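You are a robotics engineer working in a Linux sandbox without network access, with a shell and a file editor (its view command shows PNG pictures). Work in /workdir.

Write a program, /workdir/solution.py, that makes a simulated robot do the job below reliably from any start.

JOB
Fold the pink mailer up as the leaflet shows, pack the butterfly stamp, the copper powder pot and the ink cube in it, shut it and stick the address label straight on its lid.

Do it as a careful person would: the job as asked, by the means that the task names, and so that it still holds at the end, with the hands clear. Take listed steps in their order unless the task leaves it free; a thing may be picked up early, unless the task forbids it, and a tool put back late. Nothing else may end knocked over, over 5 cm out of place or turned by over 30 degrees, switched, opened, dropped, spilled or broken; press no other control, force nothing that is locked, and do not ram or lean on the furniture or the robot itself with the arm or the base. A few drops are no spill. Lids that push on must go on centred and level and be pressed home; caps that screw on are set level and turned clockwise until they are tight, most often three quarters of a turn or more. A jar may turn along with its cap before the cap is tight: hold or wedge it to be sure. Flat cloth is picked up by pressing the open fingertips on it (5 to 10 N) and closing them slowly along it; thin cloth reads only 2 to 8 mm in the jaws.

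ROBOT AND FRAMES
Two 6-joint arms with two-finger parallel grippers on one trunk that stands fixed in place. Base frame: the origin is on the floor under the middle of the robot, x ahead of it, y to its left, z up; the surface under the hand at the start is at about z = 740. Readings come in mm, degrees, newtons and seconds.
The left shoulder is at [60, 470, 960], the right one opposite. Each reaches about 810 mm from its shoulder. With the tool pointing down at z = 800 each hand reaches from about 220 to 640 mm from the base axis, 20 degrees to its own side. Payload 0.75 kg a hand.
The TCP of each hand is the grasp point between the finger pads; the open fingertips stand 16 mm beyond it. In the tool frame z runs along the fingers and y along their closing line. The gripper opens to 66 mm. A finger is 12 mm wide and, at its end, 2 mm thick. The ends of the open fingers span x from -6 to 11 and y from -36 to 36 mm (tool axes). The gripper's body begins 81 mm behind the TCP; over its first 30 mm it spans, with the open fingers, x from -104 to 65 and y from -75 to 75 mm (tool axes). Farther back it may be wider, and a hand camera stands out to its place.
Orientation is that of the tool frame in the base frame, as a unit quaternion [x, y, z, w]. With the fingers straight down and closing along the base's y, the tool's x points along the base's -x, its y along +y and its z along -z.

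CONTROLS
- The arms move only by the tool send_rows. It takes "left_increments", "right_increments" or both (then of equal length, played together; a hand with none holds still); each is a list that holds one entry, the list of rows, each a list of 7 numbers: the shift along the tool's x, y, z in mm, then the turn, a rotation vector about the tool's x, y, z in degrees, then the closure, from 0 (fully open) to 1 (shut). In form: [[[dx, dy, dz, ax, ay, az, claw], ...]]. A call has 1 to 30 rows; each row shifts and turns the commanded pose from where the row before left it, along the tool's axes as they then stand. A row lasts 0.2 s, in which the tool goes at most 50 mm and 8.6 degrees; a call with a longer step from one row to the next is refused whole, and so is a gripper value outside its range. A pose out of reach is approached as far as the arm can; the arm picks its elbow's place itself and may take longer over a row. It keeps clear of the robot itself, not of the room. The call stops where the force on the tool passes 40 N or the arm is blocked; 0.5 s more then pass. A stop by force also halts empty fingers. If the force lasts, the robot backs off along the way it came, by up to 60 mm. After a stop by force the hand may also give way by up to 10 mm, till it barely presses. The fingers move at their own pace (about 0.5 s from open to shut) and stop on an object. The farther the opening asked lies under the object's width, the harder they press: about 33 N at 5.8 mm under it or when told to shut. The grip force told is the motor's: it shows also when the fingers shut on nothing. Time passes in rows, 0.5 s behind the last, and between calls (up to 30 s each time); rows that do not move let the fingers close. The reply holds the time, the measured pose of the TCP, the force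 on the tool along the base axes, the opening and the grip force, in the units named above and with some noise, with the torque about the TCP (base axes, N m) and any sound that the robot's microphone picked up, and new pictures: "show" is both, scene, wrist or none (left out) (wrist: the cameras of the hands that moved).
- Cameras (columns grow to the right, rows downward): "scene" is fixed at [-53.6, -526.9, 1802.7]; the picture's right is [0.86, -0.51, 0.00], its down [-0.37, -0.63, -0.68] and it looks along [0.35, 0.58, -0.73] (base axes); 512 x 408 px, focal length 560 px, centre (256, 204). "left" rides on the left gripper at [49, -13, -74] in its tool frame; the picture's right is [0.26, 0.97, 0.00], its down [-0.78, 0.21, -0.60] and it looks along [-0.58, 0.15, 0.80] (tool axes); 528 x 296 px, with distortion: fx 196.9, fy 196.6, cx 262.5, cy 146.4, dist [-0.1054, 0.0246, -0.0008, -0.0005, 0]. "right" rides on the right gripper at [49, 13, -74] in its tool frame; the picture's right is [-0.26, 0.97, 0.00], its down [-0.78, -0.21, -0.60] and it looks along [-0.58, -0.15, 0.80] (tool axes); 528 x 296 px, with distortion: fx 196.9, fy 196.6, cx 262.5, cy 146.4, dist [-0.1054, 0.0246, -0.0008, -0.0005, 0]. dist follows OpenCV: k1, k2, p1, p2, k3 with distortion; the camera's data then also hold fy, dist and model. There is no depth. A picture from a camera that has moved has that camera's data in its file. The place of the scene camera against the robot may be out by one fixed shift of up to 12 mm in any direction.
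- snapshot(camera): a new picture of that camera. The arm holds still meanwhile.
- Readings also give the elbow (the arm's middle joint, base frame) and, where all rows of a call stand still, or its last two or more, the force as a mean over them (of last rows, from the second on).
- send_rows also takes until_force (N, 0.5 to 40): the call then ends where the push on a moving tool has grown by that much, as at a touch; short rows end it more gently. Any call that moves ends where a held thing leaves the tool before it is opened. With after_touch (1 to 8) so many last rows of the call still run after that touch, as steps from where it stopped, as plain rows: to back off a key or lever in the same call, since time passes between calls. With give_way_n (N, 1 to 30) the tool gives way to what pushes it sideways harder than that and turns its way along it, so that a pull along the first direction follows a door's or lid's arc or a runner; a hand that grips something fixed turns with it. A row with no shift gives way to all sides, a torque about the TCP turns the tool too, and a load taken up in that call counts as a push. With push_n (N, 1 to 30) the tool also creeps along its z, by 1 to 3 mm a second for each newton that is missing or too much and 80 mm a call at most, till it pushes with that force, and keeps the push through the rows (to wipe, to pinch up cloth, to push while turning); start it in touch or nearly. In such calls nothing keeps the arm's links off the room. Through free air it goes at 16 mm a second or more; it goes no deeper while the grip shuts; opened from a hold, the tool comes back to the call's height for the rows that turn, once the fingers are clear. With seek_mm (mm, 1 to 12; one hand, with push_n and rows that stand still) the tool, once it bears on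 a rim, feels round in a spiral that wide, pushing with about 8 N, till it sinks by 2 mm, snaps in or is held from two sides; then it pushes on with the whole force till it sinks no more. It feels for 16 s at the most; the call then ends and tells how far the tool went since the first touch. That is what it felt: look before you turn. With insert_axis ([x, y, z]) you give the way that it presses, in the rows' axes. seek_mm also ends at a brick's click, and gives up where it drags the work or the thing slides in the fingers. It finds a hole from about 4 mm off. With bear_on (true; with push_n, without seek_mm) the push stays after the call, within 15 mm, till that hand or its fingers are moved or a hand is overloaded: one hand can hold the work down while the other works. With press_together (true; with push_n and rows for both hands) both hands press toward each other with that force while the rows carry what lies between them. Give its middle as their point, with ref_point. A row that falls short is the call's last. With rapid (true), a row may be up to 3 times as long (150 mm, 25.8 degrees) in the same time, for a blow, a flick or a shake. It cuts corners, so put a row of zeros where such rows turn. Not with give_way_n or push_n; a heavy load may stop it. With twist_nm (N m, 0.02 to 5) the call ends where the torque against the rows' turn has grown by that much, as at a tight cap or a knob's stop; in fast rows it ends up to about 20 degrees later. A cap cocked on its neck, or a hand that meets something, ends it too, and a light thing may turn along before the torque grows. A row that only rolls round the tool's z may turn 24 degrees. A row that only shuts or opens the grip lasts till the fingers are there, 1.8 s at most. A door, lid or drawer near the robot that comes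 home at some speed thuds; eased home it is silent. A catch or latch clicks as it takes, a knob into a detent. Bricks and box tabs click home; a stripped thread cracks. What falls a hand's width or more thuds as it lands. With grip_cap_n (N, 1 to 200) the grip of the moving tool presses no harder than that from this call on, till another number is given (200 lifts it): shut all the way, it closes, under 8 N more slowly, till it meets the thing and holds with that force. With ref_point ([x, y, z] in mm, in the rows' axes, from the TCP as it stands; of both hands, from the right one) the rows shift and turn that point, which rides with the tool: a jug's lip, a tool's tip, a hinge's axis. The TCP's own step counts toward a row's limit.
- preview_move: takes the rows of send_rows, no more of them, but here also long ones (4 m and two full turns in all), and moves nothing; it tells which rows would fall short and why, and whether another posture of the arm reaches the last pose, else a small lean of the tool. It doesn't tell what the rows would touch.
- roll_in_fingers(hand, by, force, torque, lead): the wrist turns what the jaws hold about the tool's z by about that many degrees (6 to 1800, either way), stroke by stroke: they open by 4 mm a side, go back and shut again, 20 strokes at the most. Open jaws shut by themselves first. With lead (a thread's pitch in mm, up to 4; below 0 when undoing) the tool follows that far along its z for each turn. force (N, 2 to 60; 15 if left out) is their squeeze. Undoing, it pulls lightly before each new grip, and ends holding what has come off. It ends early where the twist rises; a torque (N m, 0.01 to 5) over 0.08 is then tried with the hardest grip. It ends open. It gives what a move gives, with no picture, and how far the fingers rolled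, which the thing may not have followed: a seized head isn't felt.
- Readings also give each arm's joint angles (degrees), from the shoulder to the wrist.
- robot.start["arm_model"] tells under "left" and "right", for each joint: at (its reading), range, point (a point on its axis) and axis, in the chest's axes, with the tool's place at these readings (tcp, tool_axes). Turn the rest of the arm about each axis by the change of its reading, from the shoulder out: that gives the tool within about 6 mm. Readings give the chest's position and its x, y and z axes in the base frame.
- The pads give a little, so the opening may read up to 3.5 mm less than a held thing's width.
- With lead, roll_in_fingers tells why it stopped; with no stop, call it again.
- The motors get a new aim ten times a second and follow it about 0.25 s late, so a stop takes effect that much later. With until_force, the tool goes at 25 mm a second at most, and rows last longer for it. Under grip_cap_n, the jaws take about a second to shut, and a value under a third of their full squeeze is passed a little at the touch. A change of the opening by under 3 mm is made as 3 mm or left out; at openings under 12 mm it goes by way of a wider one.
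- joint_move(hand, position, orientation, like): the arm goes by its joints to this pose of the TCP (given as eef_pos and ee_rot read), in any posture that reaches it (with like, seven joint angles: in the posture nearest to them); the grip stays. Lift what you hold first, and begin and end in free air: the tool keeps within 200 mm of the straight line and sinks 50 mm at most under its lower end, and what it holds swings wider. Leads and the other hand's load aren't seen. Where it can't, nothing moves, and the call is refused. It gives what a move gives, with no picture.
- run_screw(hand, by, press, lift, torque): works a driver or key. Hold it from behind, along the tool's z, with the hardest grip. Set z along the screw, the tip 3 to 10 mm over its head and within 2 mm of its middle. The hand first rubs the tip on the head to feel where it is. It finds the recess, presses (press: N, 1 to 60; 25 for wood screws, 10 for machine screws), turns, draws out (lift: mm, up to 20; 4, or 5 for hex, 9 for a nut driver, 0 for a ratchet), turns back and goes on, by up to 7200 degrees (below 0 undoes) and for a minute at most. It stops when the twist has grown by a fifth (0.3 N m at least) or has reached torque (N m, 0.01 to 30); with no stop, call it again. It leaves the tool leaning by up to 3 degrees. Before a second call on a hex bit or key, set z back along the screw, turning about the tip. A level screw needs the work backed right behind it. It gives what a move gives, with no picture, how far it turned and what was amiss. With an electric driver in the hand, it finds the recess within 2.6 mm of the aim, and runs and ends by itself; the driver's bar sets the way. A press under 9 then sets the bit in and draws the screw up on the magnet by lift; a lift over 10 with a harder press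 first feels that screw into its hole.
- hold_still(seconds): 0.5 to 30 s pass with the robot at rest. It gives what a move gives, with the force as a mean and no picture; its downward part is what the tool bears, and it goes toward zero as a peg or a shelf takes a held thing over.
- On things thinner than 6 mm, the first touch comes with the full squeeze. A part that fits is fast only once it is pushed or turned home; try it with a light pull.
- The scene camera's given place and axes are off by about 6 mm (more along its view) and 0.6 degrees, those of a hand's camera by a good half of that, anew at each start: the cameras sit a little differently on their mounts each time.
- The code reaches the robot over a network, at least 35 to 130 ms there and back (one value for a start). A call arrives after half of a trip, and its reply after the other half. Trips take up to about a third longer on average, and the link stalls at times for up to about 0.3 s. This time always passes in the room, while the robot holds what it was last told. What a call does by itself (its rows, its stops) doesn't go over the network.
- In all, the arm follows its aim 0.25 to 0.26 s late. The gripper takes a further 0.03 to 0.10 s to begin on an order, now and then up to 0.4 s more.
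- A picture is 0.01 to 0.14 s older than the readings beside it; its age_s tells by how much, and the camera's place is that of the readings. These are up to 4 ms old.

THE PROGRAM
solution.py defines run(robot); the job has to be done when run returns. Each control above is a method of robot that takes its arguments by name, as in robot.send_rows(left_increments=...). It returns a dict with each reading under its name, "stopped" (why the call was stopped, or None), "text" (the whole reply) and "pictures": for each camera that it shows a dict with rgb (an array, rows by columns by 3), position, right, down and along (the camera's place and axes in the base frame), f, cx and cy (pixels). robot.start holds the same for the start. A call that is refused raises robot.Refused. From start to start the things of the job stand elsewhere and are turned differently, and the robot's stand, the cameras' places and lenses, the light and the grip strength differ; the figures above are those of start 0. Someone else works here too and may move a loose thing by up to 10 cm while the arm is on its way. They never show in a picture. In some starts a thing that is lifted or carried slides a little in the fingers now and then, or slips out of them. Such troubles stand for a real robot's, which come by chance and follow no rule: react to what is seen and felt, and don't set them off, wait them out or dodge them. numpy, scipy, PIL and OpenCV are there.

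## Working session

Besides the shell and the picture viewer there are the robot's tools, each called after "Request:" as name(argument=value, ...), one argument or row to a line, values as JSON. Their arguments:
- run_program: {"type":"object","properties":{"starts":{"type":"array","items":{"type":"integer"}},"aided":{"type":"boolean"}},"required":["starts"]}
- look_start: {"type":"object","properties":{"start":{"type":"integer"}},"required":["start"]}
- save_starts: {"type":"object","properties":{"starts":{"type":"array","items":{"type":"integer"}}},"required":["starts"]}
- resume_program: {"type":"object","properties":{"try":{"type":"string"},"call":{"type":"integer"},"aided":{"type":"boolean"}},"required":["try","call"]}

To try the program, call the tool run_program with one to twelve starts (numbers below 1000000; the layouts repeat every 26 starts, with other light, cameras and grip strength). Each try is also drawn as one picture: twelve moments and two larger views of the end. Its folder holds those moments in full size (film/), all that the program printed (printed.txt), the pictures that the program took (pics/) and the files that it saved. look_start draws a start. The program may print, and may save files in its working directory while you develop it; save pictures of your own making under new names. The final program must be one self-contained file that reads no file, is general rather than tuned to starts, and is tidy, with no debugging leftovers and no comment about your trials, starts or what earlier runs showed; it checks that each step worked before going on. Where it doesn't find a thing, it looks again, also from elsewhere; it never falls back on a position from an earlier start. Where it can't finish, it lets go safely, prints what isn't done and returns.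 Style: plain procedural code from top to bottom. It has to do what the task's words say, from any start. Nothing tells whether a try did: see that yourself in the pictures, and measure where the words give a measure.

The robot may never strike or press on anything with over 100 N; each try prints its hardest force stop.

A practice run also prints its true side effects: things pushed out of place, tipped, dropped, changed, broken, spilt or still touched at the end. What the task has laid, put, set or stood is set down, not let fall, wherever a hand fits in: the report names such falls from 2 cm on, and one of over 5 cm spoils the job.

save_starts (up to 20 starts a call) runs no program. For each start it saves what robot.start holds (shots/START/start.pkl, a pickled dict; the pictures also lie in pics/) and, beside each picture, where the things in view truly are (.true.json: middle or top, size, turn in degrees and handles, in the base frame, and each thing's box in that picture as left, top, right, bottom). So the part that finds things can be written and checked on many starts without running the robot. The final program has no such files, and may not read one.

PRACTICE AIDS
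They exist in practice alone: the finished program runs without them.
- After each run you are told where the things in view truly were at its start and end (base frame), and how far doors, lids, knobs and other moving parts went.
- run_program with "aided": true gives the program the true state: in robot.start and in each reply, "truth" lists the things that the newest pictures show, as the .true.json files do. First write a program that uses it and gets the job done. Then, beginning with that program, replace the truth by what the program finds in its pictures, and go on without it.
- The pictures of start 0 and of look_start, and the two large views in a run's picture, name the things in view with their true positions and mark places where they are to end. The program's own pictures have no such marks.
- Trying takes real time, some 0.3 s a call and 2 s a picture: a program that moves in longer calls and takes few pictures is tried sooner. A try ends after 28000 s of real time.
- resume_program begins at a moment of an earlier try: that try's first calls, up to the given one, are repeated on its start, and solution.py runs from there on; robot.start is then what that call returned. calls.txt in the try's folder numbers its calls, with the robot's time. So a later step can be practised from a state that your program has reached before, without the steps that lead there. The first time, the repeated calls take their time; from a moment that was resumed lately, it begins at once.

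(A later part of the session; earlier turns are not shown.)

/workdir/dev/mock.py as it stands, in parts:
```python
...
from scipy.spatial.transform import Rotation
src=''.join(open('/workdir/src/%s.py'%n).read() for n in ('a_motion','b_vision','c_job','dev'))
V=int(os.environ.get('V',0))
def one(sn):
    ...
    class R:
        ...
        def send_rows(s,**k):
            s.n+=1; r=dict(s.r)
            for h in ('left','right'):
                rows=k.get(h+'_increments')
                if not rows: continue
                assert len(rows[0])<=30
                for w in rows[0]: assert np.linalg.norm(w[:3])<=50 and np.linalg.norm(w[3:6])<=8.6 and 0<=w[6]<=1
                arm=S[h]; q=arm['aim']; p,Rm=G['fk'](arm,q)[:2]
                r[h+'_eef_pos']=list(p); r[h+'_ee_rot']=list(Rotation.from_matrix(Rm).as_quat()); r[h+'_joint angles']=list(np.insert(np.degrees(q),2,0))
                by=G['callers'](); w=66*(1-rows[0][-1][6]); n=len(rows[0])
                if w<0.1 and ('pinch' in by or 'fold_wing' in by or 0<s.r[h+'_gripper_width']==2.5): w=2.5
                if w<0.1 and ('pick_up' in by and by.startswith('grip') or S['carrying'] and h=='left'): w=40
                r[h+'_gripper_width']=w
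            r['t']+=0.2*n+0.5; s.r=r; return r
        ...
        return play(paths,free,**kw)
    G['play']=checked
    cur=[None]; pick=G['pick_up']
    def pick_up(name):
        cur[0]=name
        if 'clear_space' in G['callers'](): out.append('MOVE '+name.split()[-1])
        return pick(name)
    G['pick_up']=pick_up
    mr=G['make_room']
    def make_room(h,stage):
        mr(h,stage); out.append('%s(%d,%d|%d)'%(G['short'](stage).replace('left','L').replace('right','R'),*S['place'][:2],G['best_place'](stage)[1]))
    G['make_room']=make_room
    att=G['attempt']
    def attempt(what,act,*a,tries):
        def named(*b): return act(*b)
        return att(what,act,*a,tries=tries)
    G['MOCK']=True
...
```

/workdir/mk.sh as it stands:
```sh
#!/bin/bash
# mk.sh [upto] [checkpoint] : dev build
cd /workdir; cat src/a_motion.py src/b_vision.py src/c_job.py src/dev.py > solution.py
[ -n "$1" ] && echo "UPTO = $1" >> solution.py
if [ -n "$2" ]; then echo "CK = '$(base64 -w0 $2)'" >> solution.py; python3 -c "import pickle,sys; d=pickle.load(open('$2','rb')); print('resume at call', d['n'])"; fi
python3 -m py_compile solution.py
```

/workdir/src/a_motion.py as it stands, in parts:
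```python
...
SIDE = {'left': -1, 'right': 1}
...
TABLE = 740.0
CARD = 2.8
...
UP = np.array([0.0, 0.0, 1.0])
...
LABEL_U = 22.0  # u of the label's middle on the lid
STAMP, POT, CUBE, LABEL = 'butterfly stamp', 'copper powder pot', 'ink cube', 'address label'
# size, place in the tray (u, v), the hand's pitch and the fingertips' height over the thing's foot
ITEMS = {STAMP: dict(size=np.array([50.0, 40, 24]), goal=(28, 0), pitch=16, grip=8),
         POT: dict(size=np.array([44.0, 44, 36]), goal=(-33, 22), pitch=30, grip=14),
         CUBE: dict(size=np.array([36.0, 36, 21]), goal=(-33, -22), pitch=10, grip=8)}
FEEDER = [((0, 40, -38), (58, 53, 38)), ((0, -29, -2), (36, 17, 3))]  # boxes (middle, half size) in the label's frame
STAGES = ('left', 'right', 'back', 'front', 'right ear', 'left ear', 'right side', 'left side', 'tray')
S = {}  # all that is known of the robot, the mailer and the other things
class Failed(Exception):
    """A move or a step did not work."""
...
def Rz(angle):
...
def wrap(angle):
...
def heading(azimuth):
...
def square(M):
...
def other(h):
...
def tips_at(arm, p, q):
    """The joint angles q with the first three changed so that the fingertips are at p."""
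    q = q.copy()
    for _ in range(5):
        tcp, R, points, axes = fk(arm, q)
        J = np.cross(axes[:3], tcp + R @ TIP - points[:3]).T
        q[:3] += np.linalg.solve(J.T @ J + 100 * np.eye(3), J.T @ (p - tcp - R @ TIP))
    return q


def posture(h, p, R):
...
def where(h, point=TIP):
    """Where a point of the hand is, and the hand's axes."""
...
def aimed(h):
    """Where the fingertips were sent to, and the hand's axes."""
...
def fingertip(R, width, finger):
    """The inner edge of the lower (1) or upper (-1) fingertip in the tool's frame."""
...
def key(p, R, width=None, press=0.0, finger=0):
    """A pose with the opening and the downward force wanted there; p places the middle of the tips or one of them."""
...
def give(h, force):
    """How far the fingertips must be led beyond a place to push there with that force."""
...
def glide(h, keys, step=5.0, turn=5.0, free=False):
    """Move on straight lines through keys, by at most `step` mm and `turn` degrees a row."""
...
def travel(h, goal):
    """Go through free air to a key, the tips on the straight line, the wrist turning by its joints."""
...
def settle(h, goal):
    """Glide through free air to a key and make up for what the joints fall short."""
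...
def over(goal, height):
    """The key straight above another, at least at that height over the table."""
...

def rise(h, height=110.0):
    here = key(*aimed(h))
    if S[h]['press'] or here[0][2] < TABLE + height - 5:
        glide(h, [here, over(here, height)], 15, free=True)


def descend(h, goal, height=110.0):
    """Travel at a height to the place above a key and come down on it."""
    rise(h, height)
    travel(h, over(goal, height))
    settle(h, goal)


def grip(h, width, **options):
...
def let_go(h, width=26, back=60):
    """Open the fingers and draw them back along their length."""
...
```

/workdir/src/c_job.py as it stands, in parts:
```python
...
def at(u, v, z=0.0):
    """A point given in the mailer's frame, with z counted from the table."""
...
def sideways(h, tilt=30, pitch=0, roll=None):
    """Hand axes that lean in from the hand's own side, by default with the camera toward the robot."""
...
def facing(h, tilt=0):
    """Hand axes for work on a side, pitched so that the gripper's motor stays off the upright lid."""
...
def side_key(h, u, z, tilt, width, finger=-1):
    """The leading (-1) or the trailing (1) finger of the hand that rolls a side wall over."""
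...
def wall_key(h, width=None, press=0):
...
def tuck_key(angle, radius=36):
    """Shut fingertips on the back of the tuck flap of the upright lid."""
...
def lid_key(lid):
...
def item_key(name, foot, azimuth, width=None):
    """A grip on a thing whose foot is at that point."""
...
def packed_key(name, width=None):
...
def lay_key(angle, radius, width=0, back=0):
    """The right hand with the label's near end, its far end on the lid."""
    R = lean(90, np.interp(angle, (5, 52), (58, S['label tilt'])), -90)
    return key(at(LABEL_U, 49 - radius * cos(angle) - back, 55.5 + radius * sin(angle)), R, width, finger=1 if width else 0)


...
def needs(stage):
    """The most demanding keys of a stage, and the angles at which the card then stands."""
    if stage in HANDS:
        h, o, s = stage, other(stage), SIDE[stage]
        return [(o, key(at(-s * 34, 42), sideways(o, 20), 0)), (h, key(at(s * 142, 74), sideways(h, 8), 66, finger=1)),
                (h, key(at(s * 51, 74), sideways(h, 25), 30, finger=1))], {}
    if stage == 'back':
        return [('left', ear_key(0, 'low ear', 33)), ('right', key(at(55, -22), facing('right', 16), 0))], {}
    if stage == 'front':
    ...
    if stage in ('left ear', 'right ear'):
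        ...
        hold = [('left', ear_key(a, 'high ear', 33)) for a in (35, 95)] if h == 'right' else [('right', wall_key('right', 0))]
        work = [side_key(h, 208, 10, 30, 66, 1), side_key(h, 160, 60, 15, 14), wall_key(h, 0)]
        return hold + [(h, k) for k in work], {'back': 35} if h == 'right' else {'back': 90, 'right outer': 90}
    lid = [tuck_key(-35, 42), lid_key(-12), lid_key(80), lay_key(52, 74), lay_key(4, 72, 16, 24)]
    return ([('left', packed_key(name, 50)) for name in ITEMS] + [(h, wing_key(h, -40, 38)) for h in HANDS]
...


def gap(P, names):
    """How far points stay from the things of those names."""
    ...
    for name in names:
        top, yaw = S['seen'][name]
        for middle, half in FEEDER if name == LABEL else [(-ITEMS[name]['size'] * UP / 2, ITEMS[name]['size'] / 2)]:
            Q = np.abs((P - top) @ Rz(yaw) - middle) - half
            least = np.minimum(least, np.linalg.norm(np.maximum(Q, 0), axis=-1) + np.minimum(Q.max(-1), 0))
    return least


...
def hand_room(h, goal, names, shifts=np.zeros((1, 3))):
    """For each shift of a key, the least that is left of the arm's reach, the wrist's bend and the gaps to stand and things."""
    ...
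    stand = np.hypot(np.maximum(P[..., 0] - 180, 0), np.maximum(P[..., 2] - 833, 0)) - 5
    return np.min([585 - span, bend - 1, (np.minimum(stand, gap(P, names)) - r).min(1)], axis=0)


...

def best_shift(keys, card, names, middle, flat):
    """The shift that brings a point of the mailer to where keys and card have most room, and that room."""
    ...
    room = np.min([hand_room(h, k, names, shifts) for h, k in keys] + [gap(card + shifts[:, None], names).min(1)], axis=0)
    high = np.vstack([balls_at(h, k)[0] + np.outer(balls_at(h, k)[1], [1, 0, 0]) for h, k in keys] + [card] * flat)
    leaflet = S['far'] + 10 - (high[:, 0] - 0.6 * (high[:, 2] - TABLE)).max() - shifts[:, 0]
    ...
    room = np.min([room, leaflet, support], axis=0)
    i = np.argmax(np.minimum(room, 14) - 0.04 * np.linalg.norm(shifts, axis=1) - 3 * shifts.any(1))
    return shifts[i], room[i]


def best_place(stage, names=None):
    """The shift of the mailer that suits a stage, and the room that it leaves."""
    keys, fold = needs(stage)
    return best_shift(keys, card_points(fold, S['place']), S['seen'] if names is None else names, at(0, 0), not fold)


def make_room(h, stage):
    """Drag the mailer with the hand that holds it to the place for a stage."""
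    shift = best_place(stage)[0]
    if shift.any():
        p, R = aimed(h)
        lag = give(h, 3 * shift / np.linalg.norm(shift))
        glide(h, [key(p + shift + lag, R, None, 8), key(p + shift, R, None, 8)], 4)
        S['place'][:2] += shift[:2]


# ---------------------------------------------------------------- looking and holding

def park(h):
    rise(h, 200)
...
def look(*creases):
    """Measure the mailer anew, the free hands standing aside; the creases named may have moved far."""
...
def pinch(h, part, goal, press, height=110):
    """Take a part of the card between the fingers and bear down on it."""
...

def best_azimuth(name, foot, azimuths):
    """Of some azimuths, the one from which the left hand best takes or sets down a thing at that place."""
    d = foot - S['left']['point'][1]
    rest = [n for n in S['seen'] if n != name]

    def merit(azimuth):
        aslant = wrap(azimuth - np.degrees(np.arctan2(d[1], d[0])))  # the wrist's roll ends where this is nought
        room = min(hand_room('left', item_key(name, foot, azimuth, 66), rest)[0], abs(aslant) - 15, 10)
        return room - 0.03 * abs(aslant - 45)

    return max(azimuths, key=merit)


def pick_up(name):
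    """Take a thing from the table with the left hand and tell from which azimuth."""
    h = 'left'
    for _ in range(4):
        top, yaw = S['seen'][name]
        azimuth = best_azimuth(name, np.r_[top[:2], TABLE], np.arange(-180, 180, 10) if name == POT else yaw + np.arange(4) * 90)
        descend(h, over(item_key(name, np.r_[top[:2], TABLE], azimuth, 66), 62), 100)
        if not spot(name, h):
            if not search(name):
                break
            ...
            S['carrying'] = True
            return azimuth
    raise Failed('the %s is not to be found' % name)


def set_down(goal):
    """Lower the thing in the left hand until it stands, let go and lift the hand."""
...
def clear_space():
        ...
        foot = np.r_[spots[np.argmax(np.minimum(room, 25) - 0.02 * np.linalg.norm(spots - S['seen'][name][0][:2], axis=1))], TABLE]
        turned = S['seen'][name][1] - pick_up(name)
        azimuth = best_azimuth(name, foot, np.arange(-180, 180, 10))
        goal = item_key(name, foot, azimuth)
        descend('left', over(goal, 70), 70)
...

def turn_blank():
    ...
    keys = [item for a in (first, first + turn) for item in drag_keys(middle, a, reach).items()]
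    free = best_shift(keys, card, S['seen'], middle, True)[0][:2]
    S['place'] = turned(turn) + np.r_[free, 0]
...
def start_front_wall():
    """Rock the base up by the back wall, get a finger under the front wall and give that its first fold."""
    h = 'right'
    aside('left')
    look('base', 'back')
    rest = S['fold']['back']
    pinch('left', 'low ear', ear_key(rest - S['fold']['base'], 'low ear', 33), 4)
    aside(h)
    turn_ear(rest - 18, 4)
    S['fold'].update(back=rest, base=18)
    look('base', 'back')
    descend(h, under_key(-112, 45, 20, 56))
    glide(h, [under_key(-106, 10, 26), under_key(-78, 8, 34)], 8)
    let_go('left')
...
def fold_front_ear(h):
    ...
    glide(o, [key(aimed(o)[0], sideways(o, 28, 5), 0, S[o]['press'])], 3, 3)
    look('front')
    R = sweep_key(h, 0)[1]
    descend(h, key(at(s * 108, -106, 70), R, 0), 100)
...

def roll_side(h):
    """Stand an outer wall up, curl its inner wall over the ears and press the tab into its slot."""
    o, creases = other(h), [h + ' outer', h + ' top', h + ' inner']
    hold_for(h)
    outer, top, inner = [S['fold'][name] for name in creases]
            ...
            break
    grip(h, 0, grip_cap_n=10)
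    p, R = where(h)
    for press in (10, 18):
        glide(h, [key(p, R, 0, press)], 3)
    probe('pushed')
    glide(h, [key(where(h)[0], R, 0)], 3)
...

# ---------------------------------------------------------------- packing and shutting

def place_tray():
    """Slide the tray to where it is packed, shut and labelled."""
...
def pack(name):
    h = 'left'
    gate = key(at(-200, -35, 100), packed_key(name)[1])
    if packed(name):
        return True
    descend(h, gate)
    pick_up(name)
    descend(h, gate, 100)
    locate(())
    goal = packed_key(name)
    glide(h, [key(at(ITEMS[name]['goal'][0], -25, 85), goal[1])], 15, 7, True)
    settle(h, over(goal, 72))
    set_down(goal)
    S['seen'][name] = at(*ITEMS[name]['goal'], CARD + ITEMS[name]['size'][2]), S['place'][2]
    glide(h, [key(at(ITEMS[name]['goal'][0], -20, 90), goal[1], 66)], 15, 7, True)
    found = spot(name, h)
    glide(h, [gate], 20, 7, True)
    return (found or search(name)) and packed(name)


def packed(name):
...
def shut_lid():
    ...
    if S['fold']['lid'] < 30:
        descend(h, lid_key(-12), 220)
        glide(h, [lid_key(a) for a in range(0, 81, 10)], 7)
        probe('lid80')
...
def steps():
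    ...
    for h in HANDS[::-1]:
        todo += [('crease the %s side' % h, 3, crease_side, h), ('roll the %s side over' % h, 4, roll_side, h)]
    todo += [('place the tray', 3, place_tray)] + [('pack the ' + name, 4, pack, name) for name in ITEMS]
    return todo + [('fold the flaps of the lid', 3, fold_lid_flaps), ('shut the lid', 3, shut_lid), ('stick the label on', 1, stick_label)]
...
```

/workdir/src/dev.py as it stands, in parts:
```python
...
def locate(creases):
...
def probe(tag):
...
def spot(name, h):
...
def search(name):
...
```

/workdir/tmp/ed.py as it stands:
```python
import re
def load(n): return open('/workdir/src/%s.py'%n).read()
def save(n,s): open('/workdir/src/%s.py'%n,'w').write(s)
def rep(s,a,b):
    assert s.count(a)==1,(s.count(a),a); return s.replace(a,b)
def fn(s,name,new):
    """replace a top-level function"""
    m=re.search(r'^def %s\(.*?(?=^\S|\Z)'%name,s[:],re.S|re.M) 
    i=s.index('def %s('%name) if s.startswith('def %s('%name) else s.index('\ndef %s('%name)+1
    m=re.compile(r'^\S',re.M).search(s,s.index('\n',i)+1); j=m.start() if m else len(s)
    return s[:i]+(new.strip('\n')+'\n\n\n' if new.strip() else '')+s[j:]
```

View /workdir/runs/065_start8/film.png

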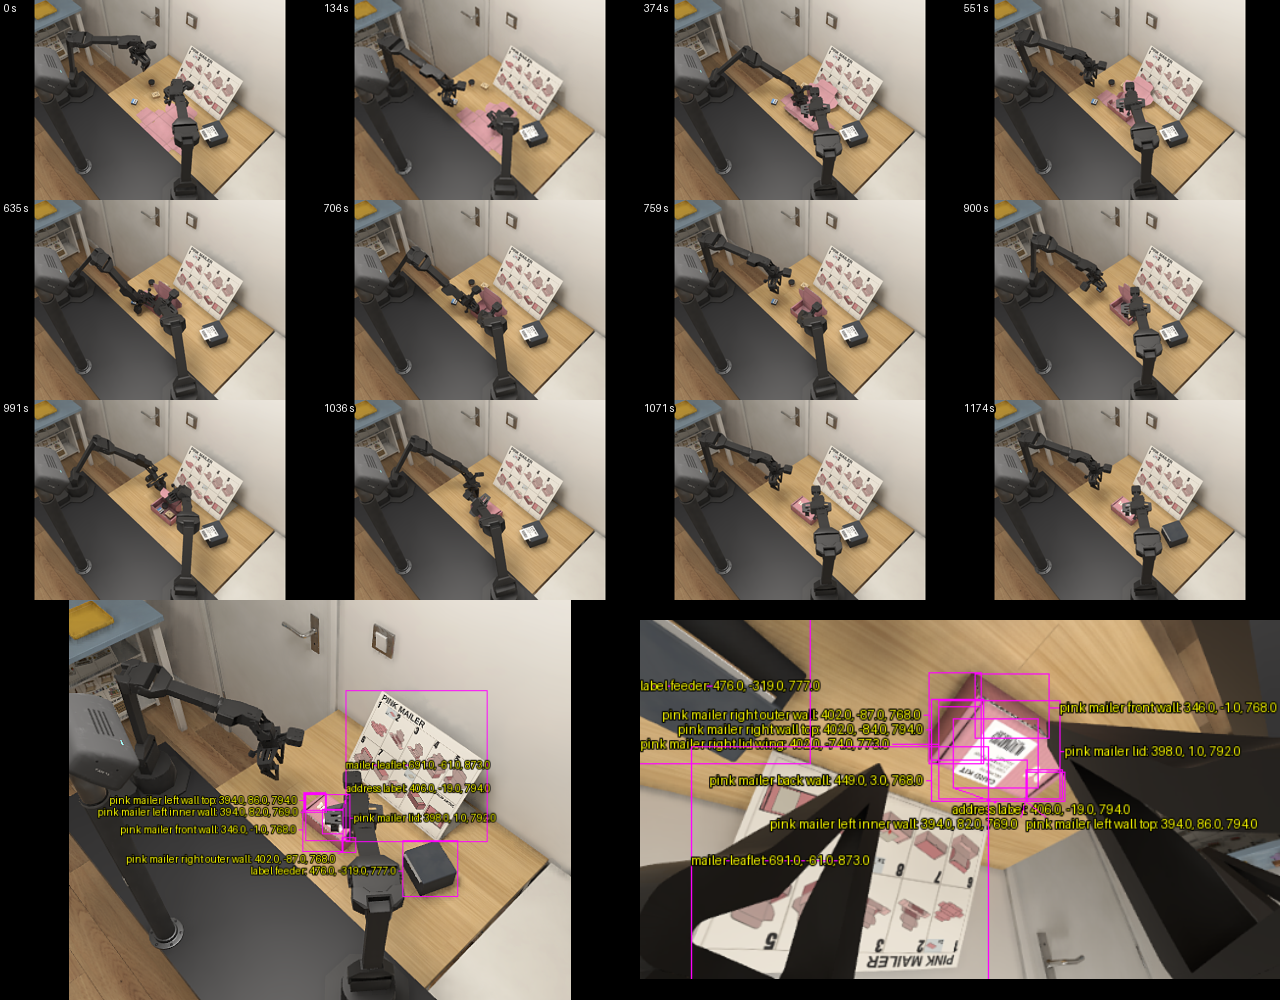

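```bash
cd /workdir && python3 - <<'E'
import sys; sys.path.insert(0,'tmp')
from ed import *
s=load('a_motion')
s=rep(s,'''FEEDER = [((0, 40, -38), (58, 53, 38)), ((0, -29, -2), (36, 17, 3))]  # boxes (middle, half size) in the label's frame
''','''# each thing as boxes (middle, half size) about the middle of its top; the tray's are about the middle of its base
SHAPES = {name: [(-item['size'] * UP / 2, item['size'] / 2)] for name, item in ITEMS.items()}
SHAPES[LABEL] = [((0, 40, -38), (58, 53, 38)), ((0, -29, -2), (36, 17, 3))]
SHAPES[TRAY] = [((0, 0, 28), (90, 53, 28)), ((0, 52, 105), (122, 2, 46)), ((0, 52, 178), (73, 2, 27))]
''')
s=rep(s,"STAMP, POT, CUBE, LABEL = 'butterfly stamp', 'copper powder pot', 'ink cube', 'address label'","STAMP, POT, CUBE, LABEL, TRAY = 'butterfly stamp', 'copper powder pot', 'ink cube', 'address label', 'tray'")
s=rep(s,'''def rise(h, height=110.0):''','''def in_reach(h, goal):
    """A key drawn toward the shoulder, should it lie beyond the arm's reach."""
    d = goal[0] - 216 * goal[1][:, 2] - S[h]['point'][1]
    return (goal[0] - d * max(0, 1 - 588 / np.linalg.norm(d)),) + goal[1:]


def rise(h, height=110.0):''')
s=rep(s,"glide(h, [here, over(here, height)], 15, free=True)","glide(h, [here, in_reach(h, over(here, height))], 15, free=True)")
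s=rep(s,"travel(h, over(goal, height))\n    settle","travel(h, in_reach(h, over(goal, height)))\n    settle")
save('a_motion',s)

s=load('c_job')
s=rep(s,"""        top, yaw = S['seen'][name]
        for middle, half in FEEDER if name == LABEL else [(-ITEMS[name]['size'] * UP / 2, ITEMS[name]['size'] / 2)]:
""","""        top, yaw = (at(0, 0), S['place'][2]) if name == TRAY else S['seen'][name]
        for middle, half in SHAPES[name]:
""")
s=rep(s,"return np.min([585 - span, bend - 1,","return np.min([585 - span, bend - 6,")
s=rep(s,"- 0.04 * np.linalg.norm(shifts, axis=1) - 3 * shifts.any(1))","- 0.025 * np.linalg.norm(shifts, axis=1) - 2 * shifts.any(1))")
s=rep(s,"work = [side_key(h, 208, 10, 30, 66, 1), side_key(h, 160, 60, 15, 14), wall_key(h, 0)]",
"""work = [side_key(h, u, z, tilt, 66, 1) for u, z, tilt in ((208, 10, 30), (155, 68, 30), (133, 79, 25), (110, 82, 20), (91, 80, 15))]
        work += [side_key(h, 160, 60, 15, 14), side_key(h, 52, 27, 7, 39), wall_key(h, 0)]""")
s=fn(s,'make_room','''
def make_room(h, stage):
    """Drag the mailer with the hand that holds it to the place for a stage; by a side wall it is also turned square."""
    turn = wrap(-90 - S['place'][2]) if S[h]['holds'] == 'wall' else 0
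    S['place'][2] += turn
    shift = best_place(stage)[0]
    if shift.any() or abs(turn) > 1:
        p, R = aimed(h)
        goal = at(0, 0) + Rz(turn) @ (p - at(0, 0)) + shift
        lag = give(h, 3 * (goal - p) / np.linalg.norm(goal - p))
        glide(h, [key(goal + lag, Rz(turn) @ R, None, 8), key(goal, Rz(turn) @ R, None, 8)], 4, 2)
        S['place'][:2] += shift[:2]
''')
s=fn(s,'best_azimuth','''
def best_azimuth(name, foot, azimuths):
    """Of some azimuths, the one from which the left hand best takes or sets down a thing at that place, and its merit."""
    d = foot - S['left']['point'][1]
    rest = [n for n in S['seen'] if n != name] + [TRAY] * S['locked']

    def merit(azimuth):
        aslant = wrap(azimuth - np.degrees(np.arctan2(d[1], d[0])))  # the wrist's roll ends where this is nought
        rooms = [hand_room('left', item_key(name, foot + z * UP, azimuth, 66), rest)[0] for z in (0, 30, 60)]
        return min(*rooms, abs(aslant) - 15, 10) - 0.02 * abs(aslant - 45)

    return max(((azimuth, merit(azimuth)) for azimuth in azimuths), key=lambda option: option[1])


def draw_away(name):
    """Slide a thing away from the tray under a fingertip."""
    h, (top, yaw) = 'left', S['seen'][name]
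    R, goal = sideways(h, 40, 0, 0), top + [0, 60, 0]
    descend(h, key(top + 10 * UP, R, 0))
    glide(h, [key(top, R), key(top, R, 0, 5), key(goal, R, 0, 5), key(goal, R)], 3)
    S['seen'][name] = goal, yaw
''')
s=rep(s,"""    for _ in range(4):
        top, yaw = S['seen'][name]
        azimuth = best_azimuth(name, np.r_[top[:2], TABLE], np.arange(-180, 180, 10) if name == POT else yaw + np.arange(4) * 90)
""","""    for _ in range(5):
        top, yaw = S['seen'][name]
        azimuth, merit = best_azimuth(name, np.r_[top[:2], TABLE], np.arange(-180, 180, 10) if name == POT else yaw + np.arange(4) * 90)
        if merit < 0 and S['locked'] and gap(top, [TRAY]) < 95:
            draw_away(name)
            continue
""")
s=rep(s,"azimuth = best_azimuth(name, foot, np.arange(-180, 180, 10))\n","azimuth = best_azimuth(name, foot, np.arange(-180, 180, 10))[0]\n")
s=rep(s,"""    look('front')
    return S['fold']['front'] > 82""","""    look('front')
    return S['fold']['front'] > 77""")
s=rep(s,"""def roll_side(h):
    \"\"\"Stand an outer wall up, curl its inner wall over the ears and press the tab into its slot.\"\"\"
    o, creases = other(h), [h + ' outer', h + ' top', h + ' inner']
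""",'''def press_side(h):
    """From a pinch on a rolled side, push its inner wall down, then press on its top."""
    grip(h, 0, grip_cap_n=10)
    p, R = where(h)
    for press in (10, 18):
        glide(h, [key(p, R, 0, press)], 3)
    glide(h, [key(where(h)[0], R, 0)], 3)
    u = (where(h)[0] - at(0, 0)) @ heading(S['place'][2])
    grip(h, 33, grip_cap_n=200)
    rise(h, 75)
    probe('free')
    p, R = at(u - SIDE[h] * 1.5, -16, 57), facing(h)
    settle(h, key(p + 12 * UP, R, 5))
    for press in (13, 22):
        glide(h, [key(p, R, 5, press)], 3)
    rise(h, 75)


def roll_side(h):
    """Stand an outer wall up, curl its inner wall over the ears and bring the tab to its slot."""
    creases = [h + ' outer', h + ' top', h + ' inner']
''')
i=s.index("    grip(h, 0, grip_cap_n=10)\n    p, R = where(h)\n    for press in (10, 18):\n        glide(h, [key(p, R, 0, press)], 3)\n    probe('pushed')")
j=s.index("# ---------------------------------------------------------------- packing and shutting")
s=s[:i]+'''    if not 5 < S[h]['width'] < 13:
        raise Failed('the inner wall has not come round')
    press_side(h)
    S['fold'].update(dict.fromkeys(creases, 90))
    look(*creases)
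    return S['fold'][creases[0]] > 80 and S['fold'][creases[1]] + S['fold'][creases[2]] > 160


def latch_side(h):
    """Squeeze and press a rolled side until its tab has clicked home."""
    if not S['clicked']:
        descend(h, wall_key(h, 24), 75)
        grip(h, 0)
        press_side(h)
        look()
    if S['clicked'] and not S['locked']:
        S['locked'] = True
        let_go(other(h), 22, 12)
    return S['clicked']


'''+s[j:]
s=rep(s,"""('roll the %s side over' % h, 4, roll_side, h)]""","""('roll the %s side over' % h, 4, roll_side, h),
                 ('latch the %s side' % h, 4, latch_side, h)]""")
s=rep(s,"""    h = 'right'
    if not S[h]['holds']:
        pinch(h, 'wall', wall_key(h, 24), 8, 75)
    make_room(h, 'tray')
    let_go(h)
    look()
    return np.linalg.norm(best_place('tray')[0]) < 15
""","""    h = 'right'
    for _ in range(3):
        if not S[h]['holds']:
            look()
            if abs(wrap(S['place'][2] + 90)) < 7 and best_place('tray')[1] - room_here('tray') < 8:
                return True
            pinch(h, 'wall', wall_key(h, 24), 8, 75)
        make_room(h, 'tray')
        let_go(h)
    return False
""")
s=rep(s,"best_place('tray')[1] - room_here('tray') < 8","np.linalg.norm(best_place('tray')[0]) < 16")
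s=rep(s,"""    gate = key(at(-200, -35, 100), packed_key(name)[1])
    if packed(name):
        return True
    descend(h, gate)
    pick_up(name)
    descend(h, gate, 100)
    locate(())
    goal = packed_key(name)
    glide(h, [key(at(ITEMS[name]['goal'][0], -25, 85), goal[1])], 15, 7, True)
    settle(h, over(goal, 72))
    set_down(goal)
    S['seen'][name] = at(*ITEMS[name]['goal'], CARD + ITEMS[name]['size'][2]), S['place'][2]
    glide(h, [key(at(ITEMS[name]['goal'][0], -20, 90), goal[1], 66)], 15, 7, True)
    found = spot(name, h)
    glide(h, [gate], 20, 7, True)
    return (found or search(name)) and packed(name)
""","""    (u, v), height = ITEMS[name]['goal'], ITEMS[name]['grip'] + 67
    if packed(name):
        return True
    if not place_tray():
        return False
    gate = key(at(-200, -35, height), packed_key(name)[1])
    descend(h, over(gate, 100))
    turned = pick_up(name)
    turned -= S['seen'][name][1]
    descend(h, gate, height)
    locate(())
    goal = packed_key(name)
    glide(h, [key(at(u, -25, height), goal[1])], 15, 7, True)
    settle(h, over(goal, height - 4))
    set_down(goal)
    S['seen'][name] = at(u, v, CARD + ITEMS[name]['size'][2]), S['place'][2] + 90 - turned
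    glide(h, [key(at(u, -20, 90), goal[1], 66)], 15, 7, True)
    found = spot(name, h)
    glide(h, [over(gate, 100)], 20, 7, True)
    return (found or search(name)) and packed(name)
""")
s=rep(s,"""    todo += [('place the tray', 3, place_tray)] + [('pack""","""    todo += [('pack""")
s=rep(s,"""    h = 'right'
    look()
    pinch(h, 'lid',""","""    h = 'right'
    if not place_tray():
        return False
    pinch(h, 'lid',""")
s=rep(s,"""        descend(h, lid_key(-12), 220)
        glide(h, [lid_key(a) for a in range(0, 81, 10)], 7)""","""        descend(h, key(at(130, 82, 140), lid_key(0)[1], 0), 140)
        glide(h, [lid_key(-19)], 15, free=True)
        glide(h, [lid_key(a) for a in range(0, 81, 10)], 7)""")
s=rep(s,"lid = [tuck_key(-35, 42), lid_key(-12),","lid = [tuck_key(-35, 42), lid_key(-19),")
s=rep(s,"at(LABEL_U, 49 - radius","at(LABEL_U, 46.5 - radius")
s=s.replace("    turned = pick_up(name)\n    turned -= S['seen'][name][1]\n","    turned = pick_up(name)\n")
s=rep(s,"turned = S['seen'][name][1] - pick_up(name)","turned = pick_up(name)")
s=rep(s,"S['place'][2] + 90 - turned","S['place'][2] + 90 + turned")
s=rep(s,'''    """Take a thing from the table with the left hand and tell from which azimuth."""''','''    """Take a thing from the table with the left hand and tell how it is turned against the hand's azimuth."""''')
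s=rep(s,"            return azimuth\n","            return seen_yaw - azimuth\n")
save('c_job',s)
E
./mk.sh; (python3 dev/mock.py 0 1 2 3 4 5 6 7 8 9 10 11 12 > tmp/mockA.txt 2>&1 &) ; python3 dev/mock.py 13 14 15 16 17 18 19 20 21 22 23 24 25 > tmp/mockB.txt 2>&1; sleep 15; cat tmp/mockA.txt tmp/mockB.txt | sed -e 's/crease_side r other 0, //' -e 's/crease_side l other 3//' -e 's/ calls.*//' | grep -v '^ *$' | cut -c1-260
```

```text
 0 L(325,115|16) R(325,115|16) B(325,115|15) F(390,120|9) F(390,120|9) Rear(395,130|15) Lear(385,110|5) Rside(405,145|9) 
   !! Trouble while trying to roll the right side over: the inner wall has not come round 
   !! Trouble while trying to roll the right side over: the inner wall has not come round 
   !! Trouble while trying to roll the right side over: the inner wall has not come round 
   !! Trouble while trying to roll the right side over: the inner wall has not come round 
   !! FAILED step 12 could not roll the right side over at call 264: [405. 145. -90.] F=88 B=95 Lfe=85 Lbe=91 Rfe=85 Rbe=91 Rout=40 Rtop=48 Rin=8
      fold_front_ear l jump -32, crease_side r other 0
 1 L(345,-10|19) R(345,-10|19) B(325,5|14) F(395,5|14) F(395,5|14) Rear(395,5|15) Lear(395,5|15) Rside(440,80|12) 
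   !! Trouble while trying to roll the right side over: the inner wall has not come round 
   !! Trouble while trying to roll the right side over: the inner wall has not come round 
   !! Trouble while trying to roll the right side over: the inner wall has not come round 
   !! Trouble while trying to roll the right side over: the inner wall has not come round 
   !! FAILED step 12 could not roll the right side over at call 265: [440.  80. -90.] F=88 B=95 Lfe=85 Lbe=91 Rfe=85 Rbe=91 Rout=40 Rtop=48 Rin=8
      crease_side r other 0
 2 L(330,115|14) R(330,115|13) B(330,115|20) F(395,115|14) F(395,115|14) Rear(395,115|15) Lear(395,40|14) Rside(440,85|12) 
   !! Trouble while trying to roll the right side over: the inner wall has not come round 
   !! Trouble while trying to roll the right side over: the inner wall has not come round 
   !! Trouble while trying to roll the right side over: the inner wall has not come round 
   !! Trouble while trying to roll the right side over: the inner wall has not come round 
   !! FAILED step 12 could not roll the right side over at call 266: [440.  85. -90.] F=88 B=95 Lfe=85 Lbe=91 Rfe=85 Rbe=91 Rout=40 Rtop=48 Rin=8
      crease_side r other 0
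 3 L(320,90|18) R(320,90|18) B(325,90|15) F(395,90|14) F(395,90|14) Rear(395,90|15) Lear(395,40|14) Rside(440,80|12) 
   !! Trouble while trying to roll the right side over: the inner wall has not come round 
   !! Trouble while trying to roll the right side over: the inner wall has not come round 
   !! Trouble while trying to roll the right side over: the inner wall has not come round 
   !! Trouble while trying to roll the right side over: the inner wall has not come round 
   !! FAILED step 12 could not roll the right side over at call 265: [440.  80. -90.] F=88 B=95 Lfe=85 Lbe=91 Rfe=85 Rbe=91 Rout=40 Rtop=48 Rin=8
      crease_side r other 0
 4 L(380,40|20) R(380,40|20) B(365,55|16) F(395,55|14) F(395,55|14) Rear(395,55|15) Lear(395,55|12) Rside(440,125|13) 
   !! Trouble while trying to roll the right side over: the inner wall has not come round 
   !! Trouble while trying to roll the right side over: the inner wall has not come round 
   !! Trouble while trying to roll the right side over: the inner wall has not come round 
   !! Trouble while trying to roll the right side over: the inner wall has not come round 
   !! FAILED step 12 could not roll the right side over at call 263: [440. 125. -90.] F=88 B=95 Lfe=85 Lbe=91 Rfe=85 Rbe=91 Rout=40 Rtop=48 Rin=8
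      crease_side r other 0
 5 L(385,15|14) R(385,15|14) B(365,35|6) F(395,25|14) F(395,25|14) Rear(395,25|14) Lear(395,25|14) Rside(395,25|7) 
   !! Trouble while trying to roll the right side over: the inner wall has not come round 
   !! Trouble while trying to roll the right side over: the inner wall has not come round 
   !! Trouble while trying to roll the right side over: the inner wall has not come round 
   !! Trouble while trying to roll the right side over: the inner wall has not come round 
   !! FAILED step 12 could not roll the right side over at call 251: [395.  25. -90.] F=88 B=95 Lfe=85 Lbe=91 Rfe=85 Rbe=91 Rout=40 Rtop=48 Rin=8
      crease_side r other 0
 6 L(355,-20|21) R(355,-20|21) B(345,25|14) F(395,25|14) F(395,25|14) Rear(395,25|15) Lear(395,25|15) Rside(410,55|10) 
   !! Trouble while trying to roll the right side over: the inner wall has not come round 
   !! Trouble while trying to roll the right side over: the inner wall has not come round 
   !! Trouble while trying to roll the right side over: the inner wall has not come round 
   !! Trouble while trying to roll the right side over: the inner wall has not come round 
   !! FAILED step 12 could not roll the right side over at call 262: [410.  55. -90.] F=88 B=95 Lfe=85 Lbe=91 Rfe=85 Rbe=91 Rout=40 Rtop=48 Rin=8
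      crease_side r other 0
 7 
   !! step 2 (turn the blank) took 6 tries L(266,-7|22) R(266,-7|21) B(315,-5|2) F(400,10|16) F(400,10|16) Rear(400,10|19) Lear(400,10|16) Rside(410,50|10) 
   !! Trouble while trying to roll the right side over: the inner wall has not come round 
   !! Trouble while trying to roll the right side over: the inner wall has not come round 
   !! Trouble while trying to roll the right side over: the inner wall has not come round 
   !! Trouble while trying to roll the right side over: the inner wall has not come round 
   !! FAILED step 12 could not roll the right side over at call 304: [410.  50. 270.] F=88 B=95 Lfe=85 Lbe=91 Rfe=85 Rbe=91 Rout=40 Rtop=48 Rin=8
      fold_back_wall r stand 2, crease_side r other 0
 8 MOVE stamp MOVE pot L(292,-75|16) R(292,-75|16) B(315,-30|2) F(395,0|14) F(395,0|14) Rear(395,0|17) Lear(395,0|12) Rside(440,75|11) 
   !! Trouble while trying to roll the right side over: the inner wall has not come round 
   !! Trouble while trying to roll the right side over: the inner wall has not come round 
   !! Trouble while trying to roll the right side over: the inner wall has not come round 
   !! Trouble while trying to roll the right side over: the inner wall has not come round 
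   !! FAILED step 12 could not roll the right side over at call 281: [440.  75. -89.] F=88 B=95 Lfe=85 Lbe=91 Rfe=85 Rbe=91 Rout=40 Rtop=48 Rin=8
      clear_space l leaflet -8, crease_side r other 0
 9 MOVE stamp L(340,10|20) R(340,10|20) B(335,15|14) F(395,15|14) F(395,15|14) Rear(395,15|15) Lear(395,15|15) Rside(395,15|6) 
   !! Trouble while trying to roll the right side over: the inner wall has not come round 
   !! Trouble while trying to roll the right side over: the inner wall has not come round 
   !! Trouble while trying to roll the right side over: the inner wall has not come round 
   !! Trouble while trying to roll the right side over: the inner wall has not come round 
   !! FAILED step 12 could not roll the right side over at call 275: [395.  15. -90.] F=88 B=95 Lfe=85 Lbe=91 Rfe=85 Rbe=91 Rout=40 Rtop=48 Rin=8
      crease_side r other 0
10 L(316,-63|10) R(316,-63|10) B(315,-25|8) F(395,-5|15) F(395,-5|15) Rear(395,-5|16) Lear(400,-5|15) Rside(395,75|10) 
   !! Trouble while trying to roll the right side over: the inner wall has not come round 
   !! Trouble while trying to roll the right side over: the inner wall has not come round 
   !! Trouble while trying to roll the right side over: the inner wall has not come round 
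   !! Trouble while trying to roll the right side over: the inner wall has not come round 
   !! FAILED step 12 could not roll the right side over at call 254: [395.  75. -88.] F=88 B=95 Lfe=85 Lbe=91 Rfe=85 Rbe=91 Rout=40 Rtop=48 Rin=8
      crease_side r other 0
11 L(340,-5|17) R(340,-5|17) B(340,20|14) F(395,20|14) F(395,20|14) Rear(395,20|15) Lear(395,20|15) Rside(395,20|7) 
   !! Trouble while trying to roll the right side over: the inner wall has not come round 
   !! Trouble while trying to roll the right side over: the inner wall has not come round 
   !! Trouble while trying to roll the right side over: the inner wall has not come round 
   !! Trouble while trying to roll the right side over: the inner wall has not come round 
   !! FAILED step 12 could not roll the right side over at call 260: [395.  20. -90.] F=88 B=95 Lfe=85 Lbe=91 Rfe=85 Rbe=91 Rout=40 Rtop=48 Rin=8
      crease_side r other 0
12 L(385,-30|22) R(385,-30|22) B(370,55|10) F(395,45|14) F(395,45|14) Rear(395,45|15) Lear(395,45|13) Rside(395,45|9) 
   !! Trouble while trying to roll the right side over: the inner wall has not come round 
   !! Trouble while trying to roll the right side over: the inner wall has not come round 
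   !! Trouble while trying to roll the right side over: the inner wall has not come round 
   !! Trouble while trying to roll the right side over: the inner wall has not come round 
   !! FAILED step 12 could not roll the right side over at call 260: [395.  45. -90.] F=88 B=95 Lfe=85 Lbe=91 Rfe=85 Rbe=91 Rout=40 Rtop=48 Rin=8
      crease_side r other 0
13 L(350,60|15) R(350,60|15) B(350,60|15) F(395,60|14) F(395,60|14) Rear(395,60|15) Lear(395,60|12) Rside(395,60|8) 
   !! Trouble while trying to roll the right side over: the inner wall has not come round 
   !! Trouble while trying to roll the right side over: the inner wall has not come round 
   !! Trouble while trying to roll the right side over: the inner wall has not come round 
   !! Trouble while trying to roll the right side over: the inner wall has not come round 
   !! FAILED step 12 could not roll the right side over at call 260: [395.  60. -90.] F=88 B=95 Lfe=85 Lbe=91 Rfe=85 Rbe=91 Rout=40 Rtop=48 Rin=8
      crease_side r other 0
14 L(325,-15|22) R(325,-15|22) B(325,5|14) F(395,5|14) F(395,5|14) Rear(395,5|14) Lear(395,5|14) Rside(365,15|8) 
   !! Trouble while trying to roll the right side over: the inner wall has not come round 
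   !! Trouble while trying to roll the right side over: the inner wall has not come round 
   !! Trouble while trying to roll the right side over: the inner wall has not come round 
   !! Trouble while trying to roll the right side over: the inner wall has not come round 
   !! FAILED step 12 could not roll the right side over at call 261: [365.  15. -90.] F=88 B=95 Lfe=85 Lbe=91 Rfe=85 Rbe=91 Rout=40 Rtop=48 Rin=8
      crease_side r other 0
15 
   !! step 2 (turn the blank) took 7 tries L(300,40|18) R(300,40|18) B(315,40|3) F(395,40|14) F(395,40|14) Rear(395,40|15) Lear(395,40|14) Rside(435,110|12) 
   !! Trouble while trying to roll the right side over: the inner wall has not come round 
   !! Trouble while trying to roll the right side over: the inner wall has not come round 
   !! Trouble while trying to roll the right side over: the inner wall has not come round 
   !! Trouble while trying to roll the right side over: the inner wall has not come round 
   !! FAILED step 12 could not roll the right side over at call 314: [435. 110. -90.] F=88 B=95 Lfe=85 Lbe=91 Rfe=85 Rbe=91 Rout=40 Rtop=48 Rin=8
      crease_side r other 0
16 MOVE stamp L(285,-89|17) R(285,-89|17) B(315,-15|1) F(400,10|14) F(400,10|14) Rear(400,10|16) Lear(400,10|15) Rside(435,75|10) 
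   !! Trouble while trying to roll the right side over: the inner wall has not come round 
   !! Trouble while trying to roll the right side over: the inner wall has not come round 
   !! Trouble while trying to roll the right side over: the inner wall has not come round 
   !! Trouble while trying to roll the right side over: the inner wall has not come round 
   !! FAILED step 12 could not roll the right side over at call 271: [435.  75. -92.] F=88 B=95 Lfe=85 Lbe=91 Rfe=85 Rbe=91 Rout=40 Rtop=48 Rin=8
      fold_back_wall r stand 2, crease_side r other 0
17 L(385,75|13) R(380,70|15) B(380,70|12) F(395,70|14) F(395,70|14) Rear(395,70|15) Lear(395,40|14) Rside(425,130|11) 
   !! Trouble while trying to roll the right side over: the inner wall has not come round 
   !! Trouble while trying to roll the right side over: the inner wall has not come round 
   !! Trouble while trying to roll the right side over: the inner wall has not come round 
   !! Trouble while trying to roll the right side over: the inner wall has not come round 
   !! FAILED step 12 could not roll the right side over at call 264: [425. 130. -90.] F=88 B=95 Lfe=85 Lbe=91 Rfe=85 Rbe=91 Rout=40 Rtop=48 Rin=8
      crease_side r other 0
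18 L(335,55|20) R(335,55|20) B(335,55|18) F(395,55|14) F(395,55|14) Rear(395,55|15) Lear(395,55|12) Rside(440,80|12) 
   !! Trouble while trying to roll the right side over: the inner wall has not come round 
   !! Trouble while trying to roll the right side over: the inner wall has not come round 
   !! Trouble while trying to roll the right side over: the inner wall has not come round 
   !! Trouble while trying to roll the right side over: the inner wall has not come round 
   !! FAILED step 12 could not roll the right side over at call 261: [440.  80. -90.] F=88 B=95 Lfe=85 Lbe=91 Rfe=85 Rbe=91 Rout=40 Rtop=48 Rin=8
      crease_side r other 0
19 L(303,123|15) R(303,123|15) B(315,125|3) F(395,115|14) F(395,115|14) Rear(395,115|15) Lear(390,90|9) Rside(360,30|8) 
   !! Trouble while trying to roll the right side over: the inner wall has not come round 
   !! Trouble while trying to roll the right side over: the inner wall has not come round 
   !! Trouble while trying to roll the right side over: the inner wall has not come round 
   !! Trouble while trying to roll the right side over: the inner wall has not come round 
   !! FAILED step 12 could not roll the right side over at call 265: [360.  30. -90.] F=88 B=95 Lfe=85 Lbe=91 Rfe=85 Rbe=91 Rout=40 Rtop=48 Rin=8
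      fold_front_ear l jump -12, crease_side r other 0
20 L(315,0|15) R(315,0|15) B(325,0|11) F(395,0|14) F(395,0|14) Rear(395,0|15) Lear(395,0|15) Rside(390,40|9) 
   !! Trouble while trying to roll the right side over: the inner wall has not come round 
   !! Trouble while trying to roll the right side over: the inner wall has not come round 
   !! Trouble while trying to roll the right side over: the inner wall has not come round 
   !! Trouble while trying to roll the right side over: the inner wall has not come round 
   !! FAILED step 12 could not roll the right side over at call 262: [390.  40. -90.] F=88 B=95 Lfe=85 Lbe=91 Rfe=85 Rbe=91 Rout=40 Rtop=48 Rin=8
      crease_side r other 0
21 L(335,30|22) R(335,30|22) B(335,30|15) F(395,30|14) F(395,30|14) Rear(395,30|15) Lear(395,30|15) Rside(395,30|8) 
   !! Trouble while trying to roll the right side over: the inner wall has not come round 
   !! Trouble while trying to roll the right side over: the inner wall has not come round 
   !! Trouble while trying to roll the right side over: the inner wall has not come round 
   !! Trouble while trying to roll the right side over: the inner wall has not come round 
   !! FAILED step 12 could not roll the right side over at call 259: [395.  30. -90.] F=88 B=95 Lfe=85 Lbe=91 Rfe=85 Rbe=91 Rout=40 Rtop=48 Rin=8
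      crease_side r other 0
22 L(320,50|14) R(320,50|14) B(320,50|10) F(395,50|14) F(395,50|14) Rear(395,50|15) Lear(395,50|13) Rside(430,125|12) 
   !! Trouble while trying to roll the right side over: the inner wall has not come round 
   !! Trouble while trying to roll the right side over: the inner wall has not come round 
   !! Trouble while trying to roll the right side over: the inner wall has not come round 
   !! Trouble while trying to roll the right side over: the inner wall has not come round 
   !! FAILED step 12 could not roll the right side over at call 262: [430. 125. -90.] F=88 B=95 Lfe=85 Lbe=91 Rfe=85 Rbe=91 Rout=40 Rtop=48 Rin=8
      crease_side r other 0
23 MOVE stamp L(320,-35|18) R(320,-35|18) B(325,5|13) F(395,0|14) F(395,0|14) Rear(395,0|15) Lear(395,0|15) Rside(360,10|7) 
   !! Trouble while trying to roll the right side over: the inner wall has not come round 
   !! Trouble while trying to roll the right side over: the inner wall has not come round 
   !! Trouble while trying to roll the right side over: the inner wall has not come round 
   !! Trouble while trying to roll the right side over: the inner wall has not come round 
   !! FAILED step 12 could not roll the right side over at call 276: [360.  10. -90.] F=88 B=95 Lfe=85 Lbe=91 Rfe=85 Rbe=91 Rout=40 Rtop=48 Rin=8
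      crease_side r other 0
24 L(355,85|19) R(355,85|19) B(355,85|19) F(395,85|14) F(395,85|14) Rear(395,85|15) Lear(395,40|14) Rside(440,90|12) 
   !! Trouble while trying to roll the right side over: the inner wall has not come round 
   !! Trouble while trying to roll the right side over: the inner wall has not come round 
   !! Trouble while trying to roll the right side over: the inner wall has not come round 
   !! Trouble while trying to roll the right side over: the inner wall has not come round 
   !! FAILED step 12 could not roll the right side over at call 263: [440.  90. -90.] F=88 B=95 Lfe=85 Lbe=91 Rfe=85 Rbe=91 Rout=40 Rtop=48 Rin=8
      crease_side r other 0
25 L(370,85|15) R(370,80|14) B(370,80|15) F(395,80|14) F(395,80|14) Rear(395,80|15) Lear(400,45|13) Rside(440,80|12) 
   !! Trouble while trying to roll the right side over: the inner wall has not come round 
   !! Trouble while trying to roll the right side over: the inner wall has not come round 
   !! Trouble while trying to roll the right side over: the inner wall has not come round 
   !! Trouble while trying to roll the right side over: the inner wall has not come round 
   !! FAILED step 12 could not roll the right side over at call 263: [440.  80. -90.] F=88 B=95 Lfe=85 Lbe=91 Rfe=85 Rbe=91 Rout=40 Rtop=48 Rin=8
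      crease_side r other 0
```

```bash
cd /workdir && python3 - <<'E'
import sys; sys.path.insert(0,'tmp')
from ed import *
s=load('c_job')
s=rep(s,"bend - 6,","bend - 2,")
s=rep(s,"def best_shift(keys, card, names, middle, flat):","def best_shift(keys, card, names, middle):")
s=rep(s,"+ [card] * flat)","+ [card])")
s=rep(s,"at(0, 0), not fold)","at(0, 0))")
s=rep(s,"S['seen'], middle, True)","S['seen'], middle)")
save('c_job',s)
s=open('dev/mock.py').read()
s=s.replace("                if w<0.1 and ('pick_up'","                if w<0.1 and ('roll_side' in by or 'latch' in by): w=8.4\n                if w<0.1 and ('pick_up'")
open('dev/mock.py','w').write(s)
E
cat > tmp/mockall.sh <<'E'
#!/bin/bash
cd /workdir; ./mk.sh; python3 dev/mock.py 0 1 2 3 4 5 6 7 8 9 10 11 12 > tmp/mockA.txt 2>&1 &
python3 dev/mock.py 13 14 15 16 17 18 19 20 21 22 23 24 25 > tmp/mockB.txt 2>&1; wait
cat tmp/mockA.txt tmp/mockB.txt | sed -e 's/crease_side r other 0,\? \?//' -e 's/crease_side l other 3//' -e 's/ calls.*//' -e 's/ L(.* F(/ F(/' | grep -v '^ *$' | uniq | cut -c1-170 | head -${1:-50}
E
chmod +x tmp/mockall.sh; tmp/mockall.sh
```

```text
 0 F(390,120|9) Rear(395,130|15) Lear(385,110|5) Rside(400,140|13) Lside(355,-15|11) tray(385,45|1)
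      fold_front_ear l jump -32, , stick_label r q6 0, stick_label r stand 3
 1 F(395,5|14) Rear(395,5|15) Lear(395,5|15) Rside(405,55|14) Lside(405,-55|14) tray(405,5|14)
 2 F(395,115|14) Rear(395,115|15) Lear(395,80|14) Rside(415,90|14) Lside(415,-55|14) tray(405,5|14)
 3 F(395,90|14) Rear(395,90|15) Lear(395,90|13) Rside(395,90|12) Lside(405,-55|14) tray(405,5|14) tray(380,5|-1)
      fold_front_ear l jump 2, , stick_label r stand -2
 4 F(395,55|14) Rear(395,55|15) Lear(395,55|15) Rside(415,90|14) Lside(395,-45|13) tray(400,5|16)
 5 F(395,25|14) Rear(395,25|14) Lear(395,25|14) Rside(395,25|11) Lside(405,-55|14) tray(405,5|14) tray(380,5|-1)
      , stick_label r stand -2
 6 F(395,25|14) Rear(395,25|15) Lear(395,25|15) Rside(405,55|14) Lside(405,-55|14) tray(405,5|14) tray(385,5|1)
      , stick_label r stand 3
 7 
   !! step 2 (turn the blank) took 6 tries F(395,-5|10) Rear(395,-5|14) Lear(395,-5|15) Rside(405,45|13) Lside(405,-55|14) tray(405,5|14) tray(380,5|-1)
      fold_back_wall r stand 2, , stick_label r stand -2
 8 MOVE stamp F(390,-15|10) Rear(390,-15|12) Lear(400,-15|17) Rside(405,50|12) Lside(405,-55|14) tray(405,5|14)
 9 MOVE stamp F(395,15|14) Rear(395,15|15) Lear(395,15|15) Rside(395,15|10) Lside(405,-55|14) tray(405,5|14) tray(380,5|-1)
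      , stick_label r stand -2
10 F(395,-5|15) Rear(395,-5|19) Lear(400,-5|15) Rside(385,65|13) Lside(405,-55|14) tray(405,5|14) tray(385,5|-1)
      , stick_label r stand 3
11 F(395,20|14) Rear(395,20|15) Lear(395,20|15) Rside(395,20|11) Lside(405,-55|14) tray(405,5|14)
12 F(395,45|14) Rear(395,45|15) Lear(395,45|15) Rside(395,45|13) Lside(405,-55|14) tray(405,5|14)
13 F(395,60|14) Rear(395,60|15) Lear(395,60|15) Rside(395,60|12) Lside(400,-50|13) tray(400,5|16)
14 F(395,5|14) Rear(395,5|14) Lear(395,5|14) Rside(370,10|11) Lside(405,-55|14) tray(405,5|14)
15 
   !! step 2 (turn the blank) took 7 tries F(395,40|10) Rear(395,40|15) Lear(395,40|15) Rside(410,105|13) Lside(410,-55|14) tray(405,5|14) tray(385,5|0)
      , pack l leaflet -14, stick_label r stand 3
16 MOVE stamp F(395,0|9) Rear(400,0|16) Lear(400,0|20) Rside(395,25|13) Lside(405,-55|14) tray(405,5|14) tray(380,5|-1)
      fold_back_wall r stand 2, , stick_label r stand -2
17 F(395,70|14) Rear(395,70|15) Lear(395,70|15) Rside(410,125|13) Lside(375,-30|12) tray(400,5|16)
18 F(395,55|14) Rear(395,55|15) Lear(395,55|15) Rside(410,60|14) Lside(410,-55|14) tray(405,5|14) tray(380,5|-1)
      , stick_label r stand -2
19 F(395,115|10) Rear(395,115|15) Lear(395,95|12) Rside(355,25|12) Lside(355,25|9) tray(395,25|9)
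      fold_front_ear l jump -13, 
20 F(395,0|14) Rear(395,0|15) Lear(395,0|15) Rside(380,35|13) Lside(405,-55|14) tray(405,5|14)
21 F(395,30|14) Rear(395,30|15) Lear(395,30|15) Rside(395,30|12) Lside(405,-55|14) tray(405,5|14) tray(385,5|1)
      , stick_label r stand 3
22 F(395,50|14) Rear(395,50|15) Lear(395,50|15) Rside(425,125|10) Lside(380,-35|13) tray(400,5|16) tray(380,5|-1)
      , stick_label r stand -2
23 MOVE stamp F(395,0|14) Rear(395,0|15) Lear(395,0|15) Rside(360,5|11) Lside(405,-55|14) tray(405,5|14)
24 F(395,85|14) Rear(395,85|15) Lear(395,85|13) Rside(395,85|12) Lside(400,-50|13) tray(400,5|16) tray(380,5|-1)
      fold_front_ear l jump 3, , stick_label r stand -2
25 F(395,80|14) Rear(395,80|15) Lear(395,80|14) Rside(395,80|12) Lside(405,-55|14) tray(405,5|14) tray(380,5|-1)
      , stick_label r stand -2
```

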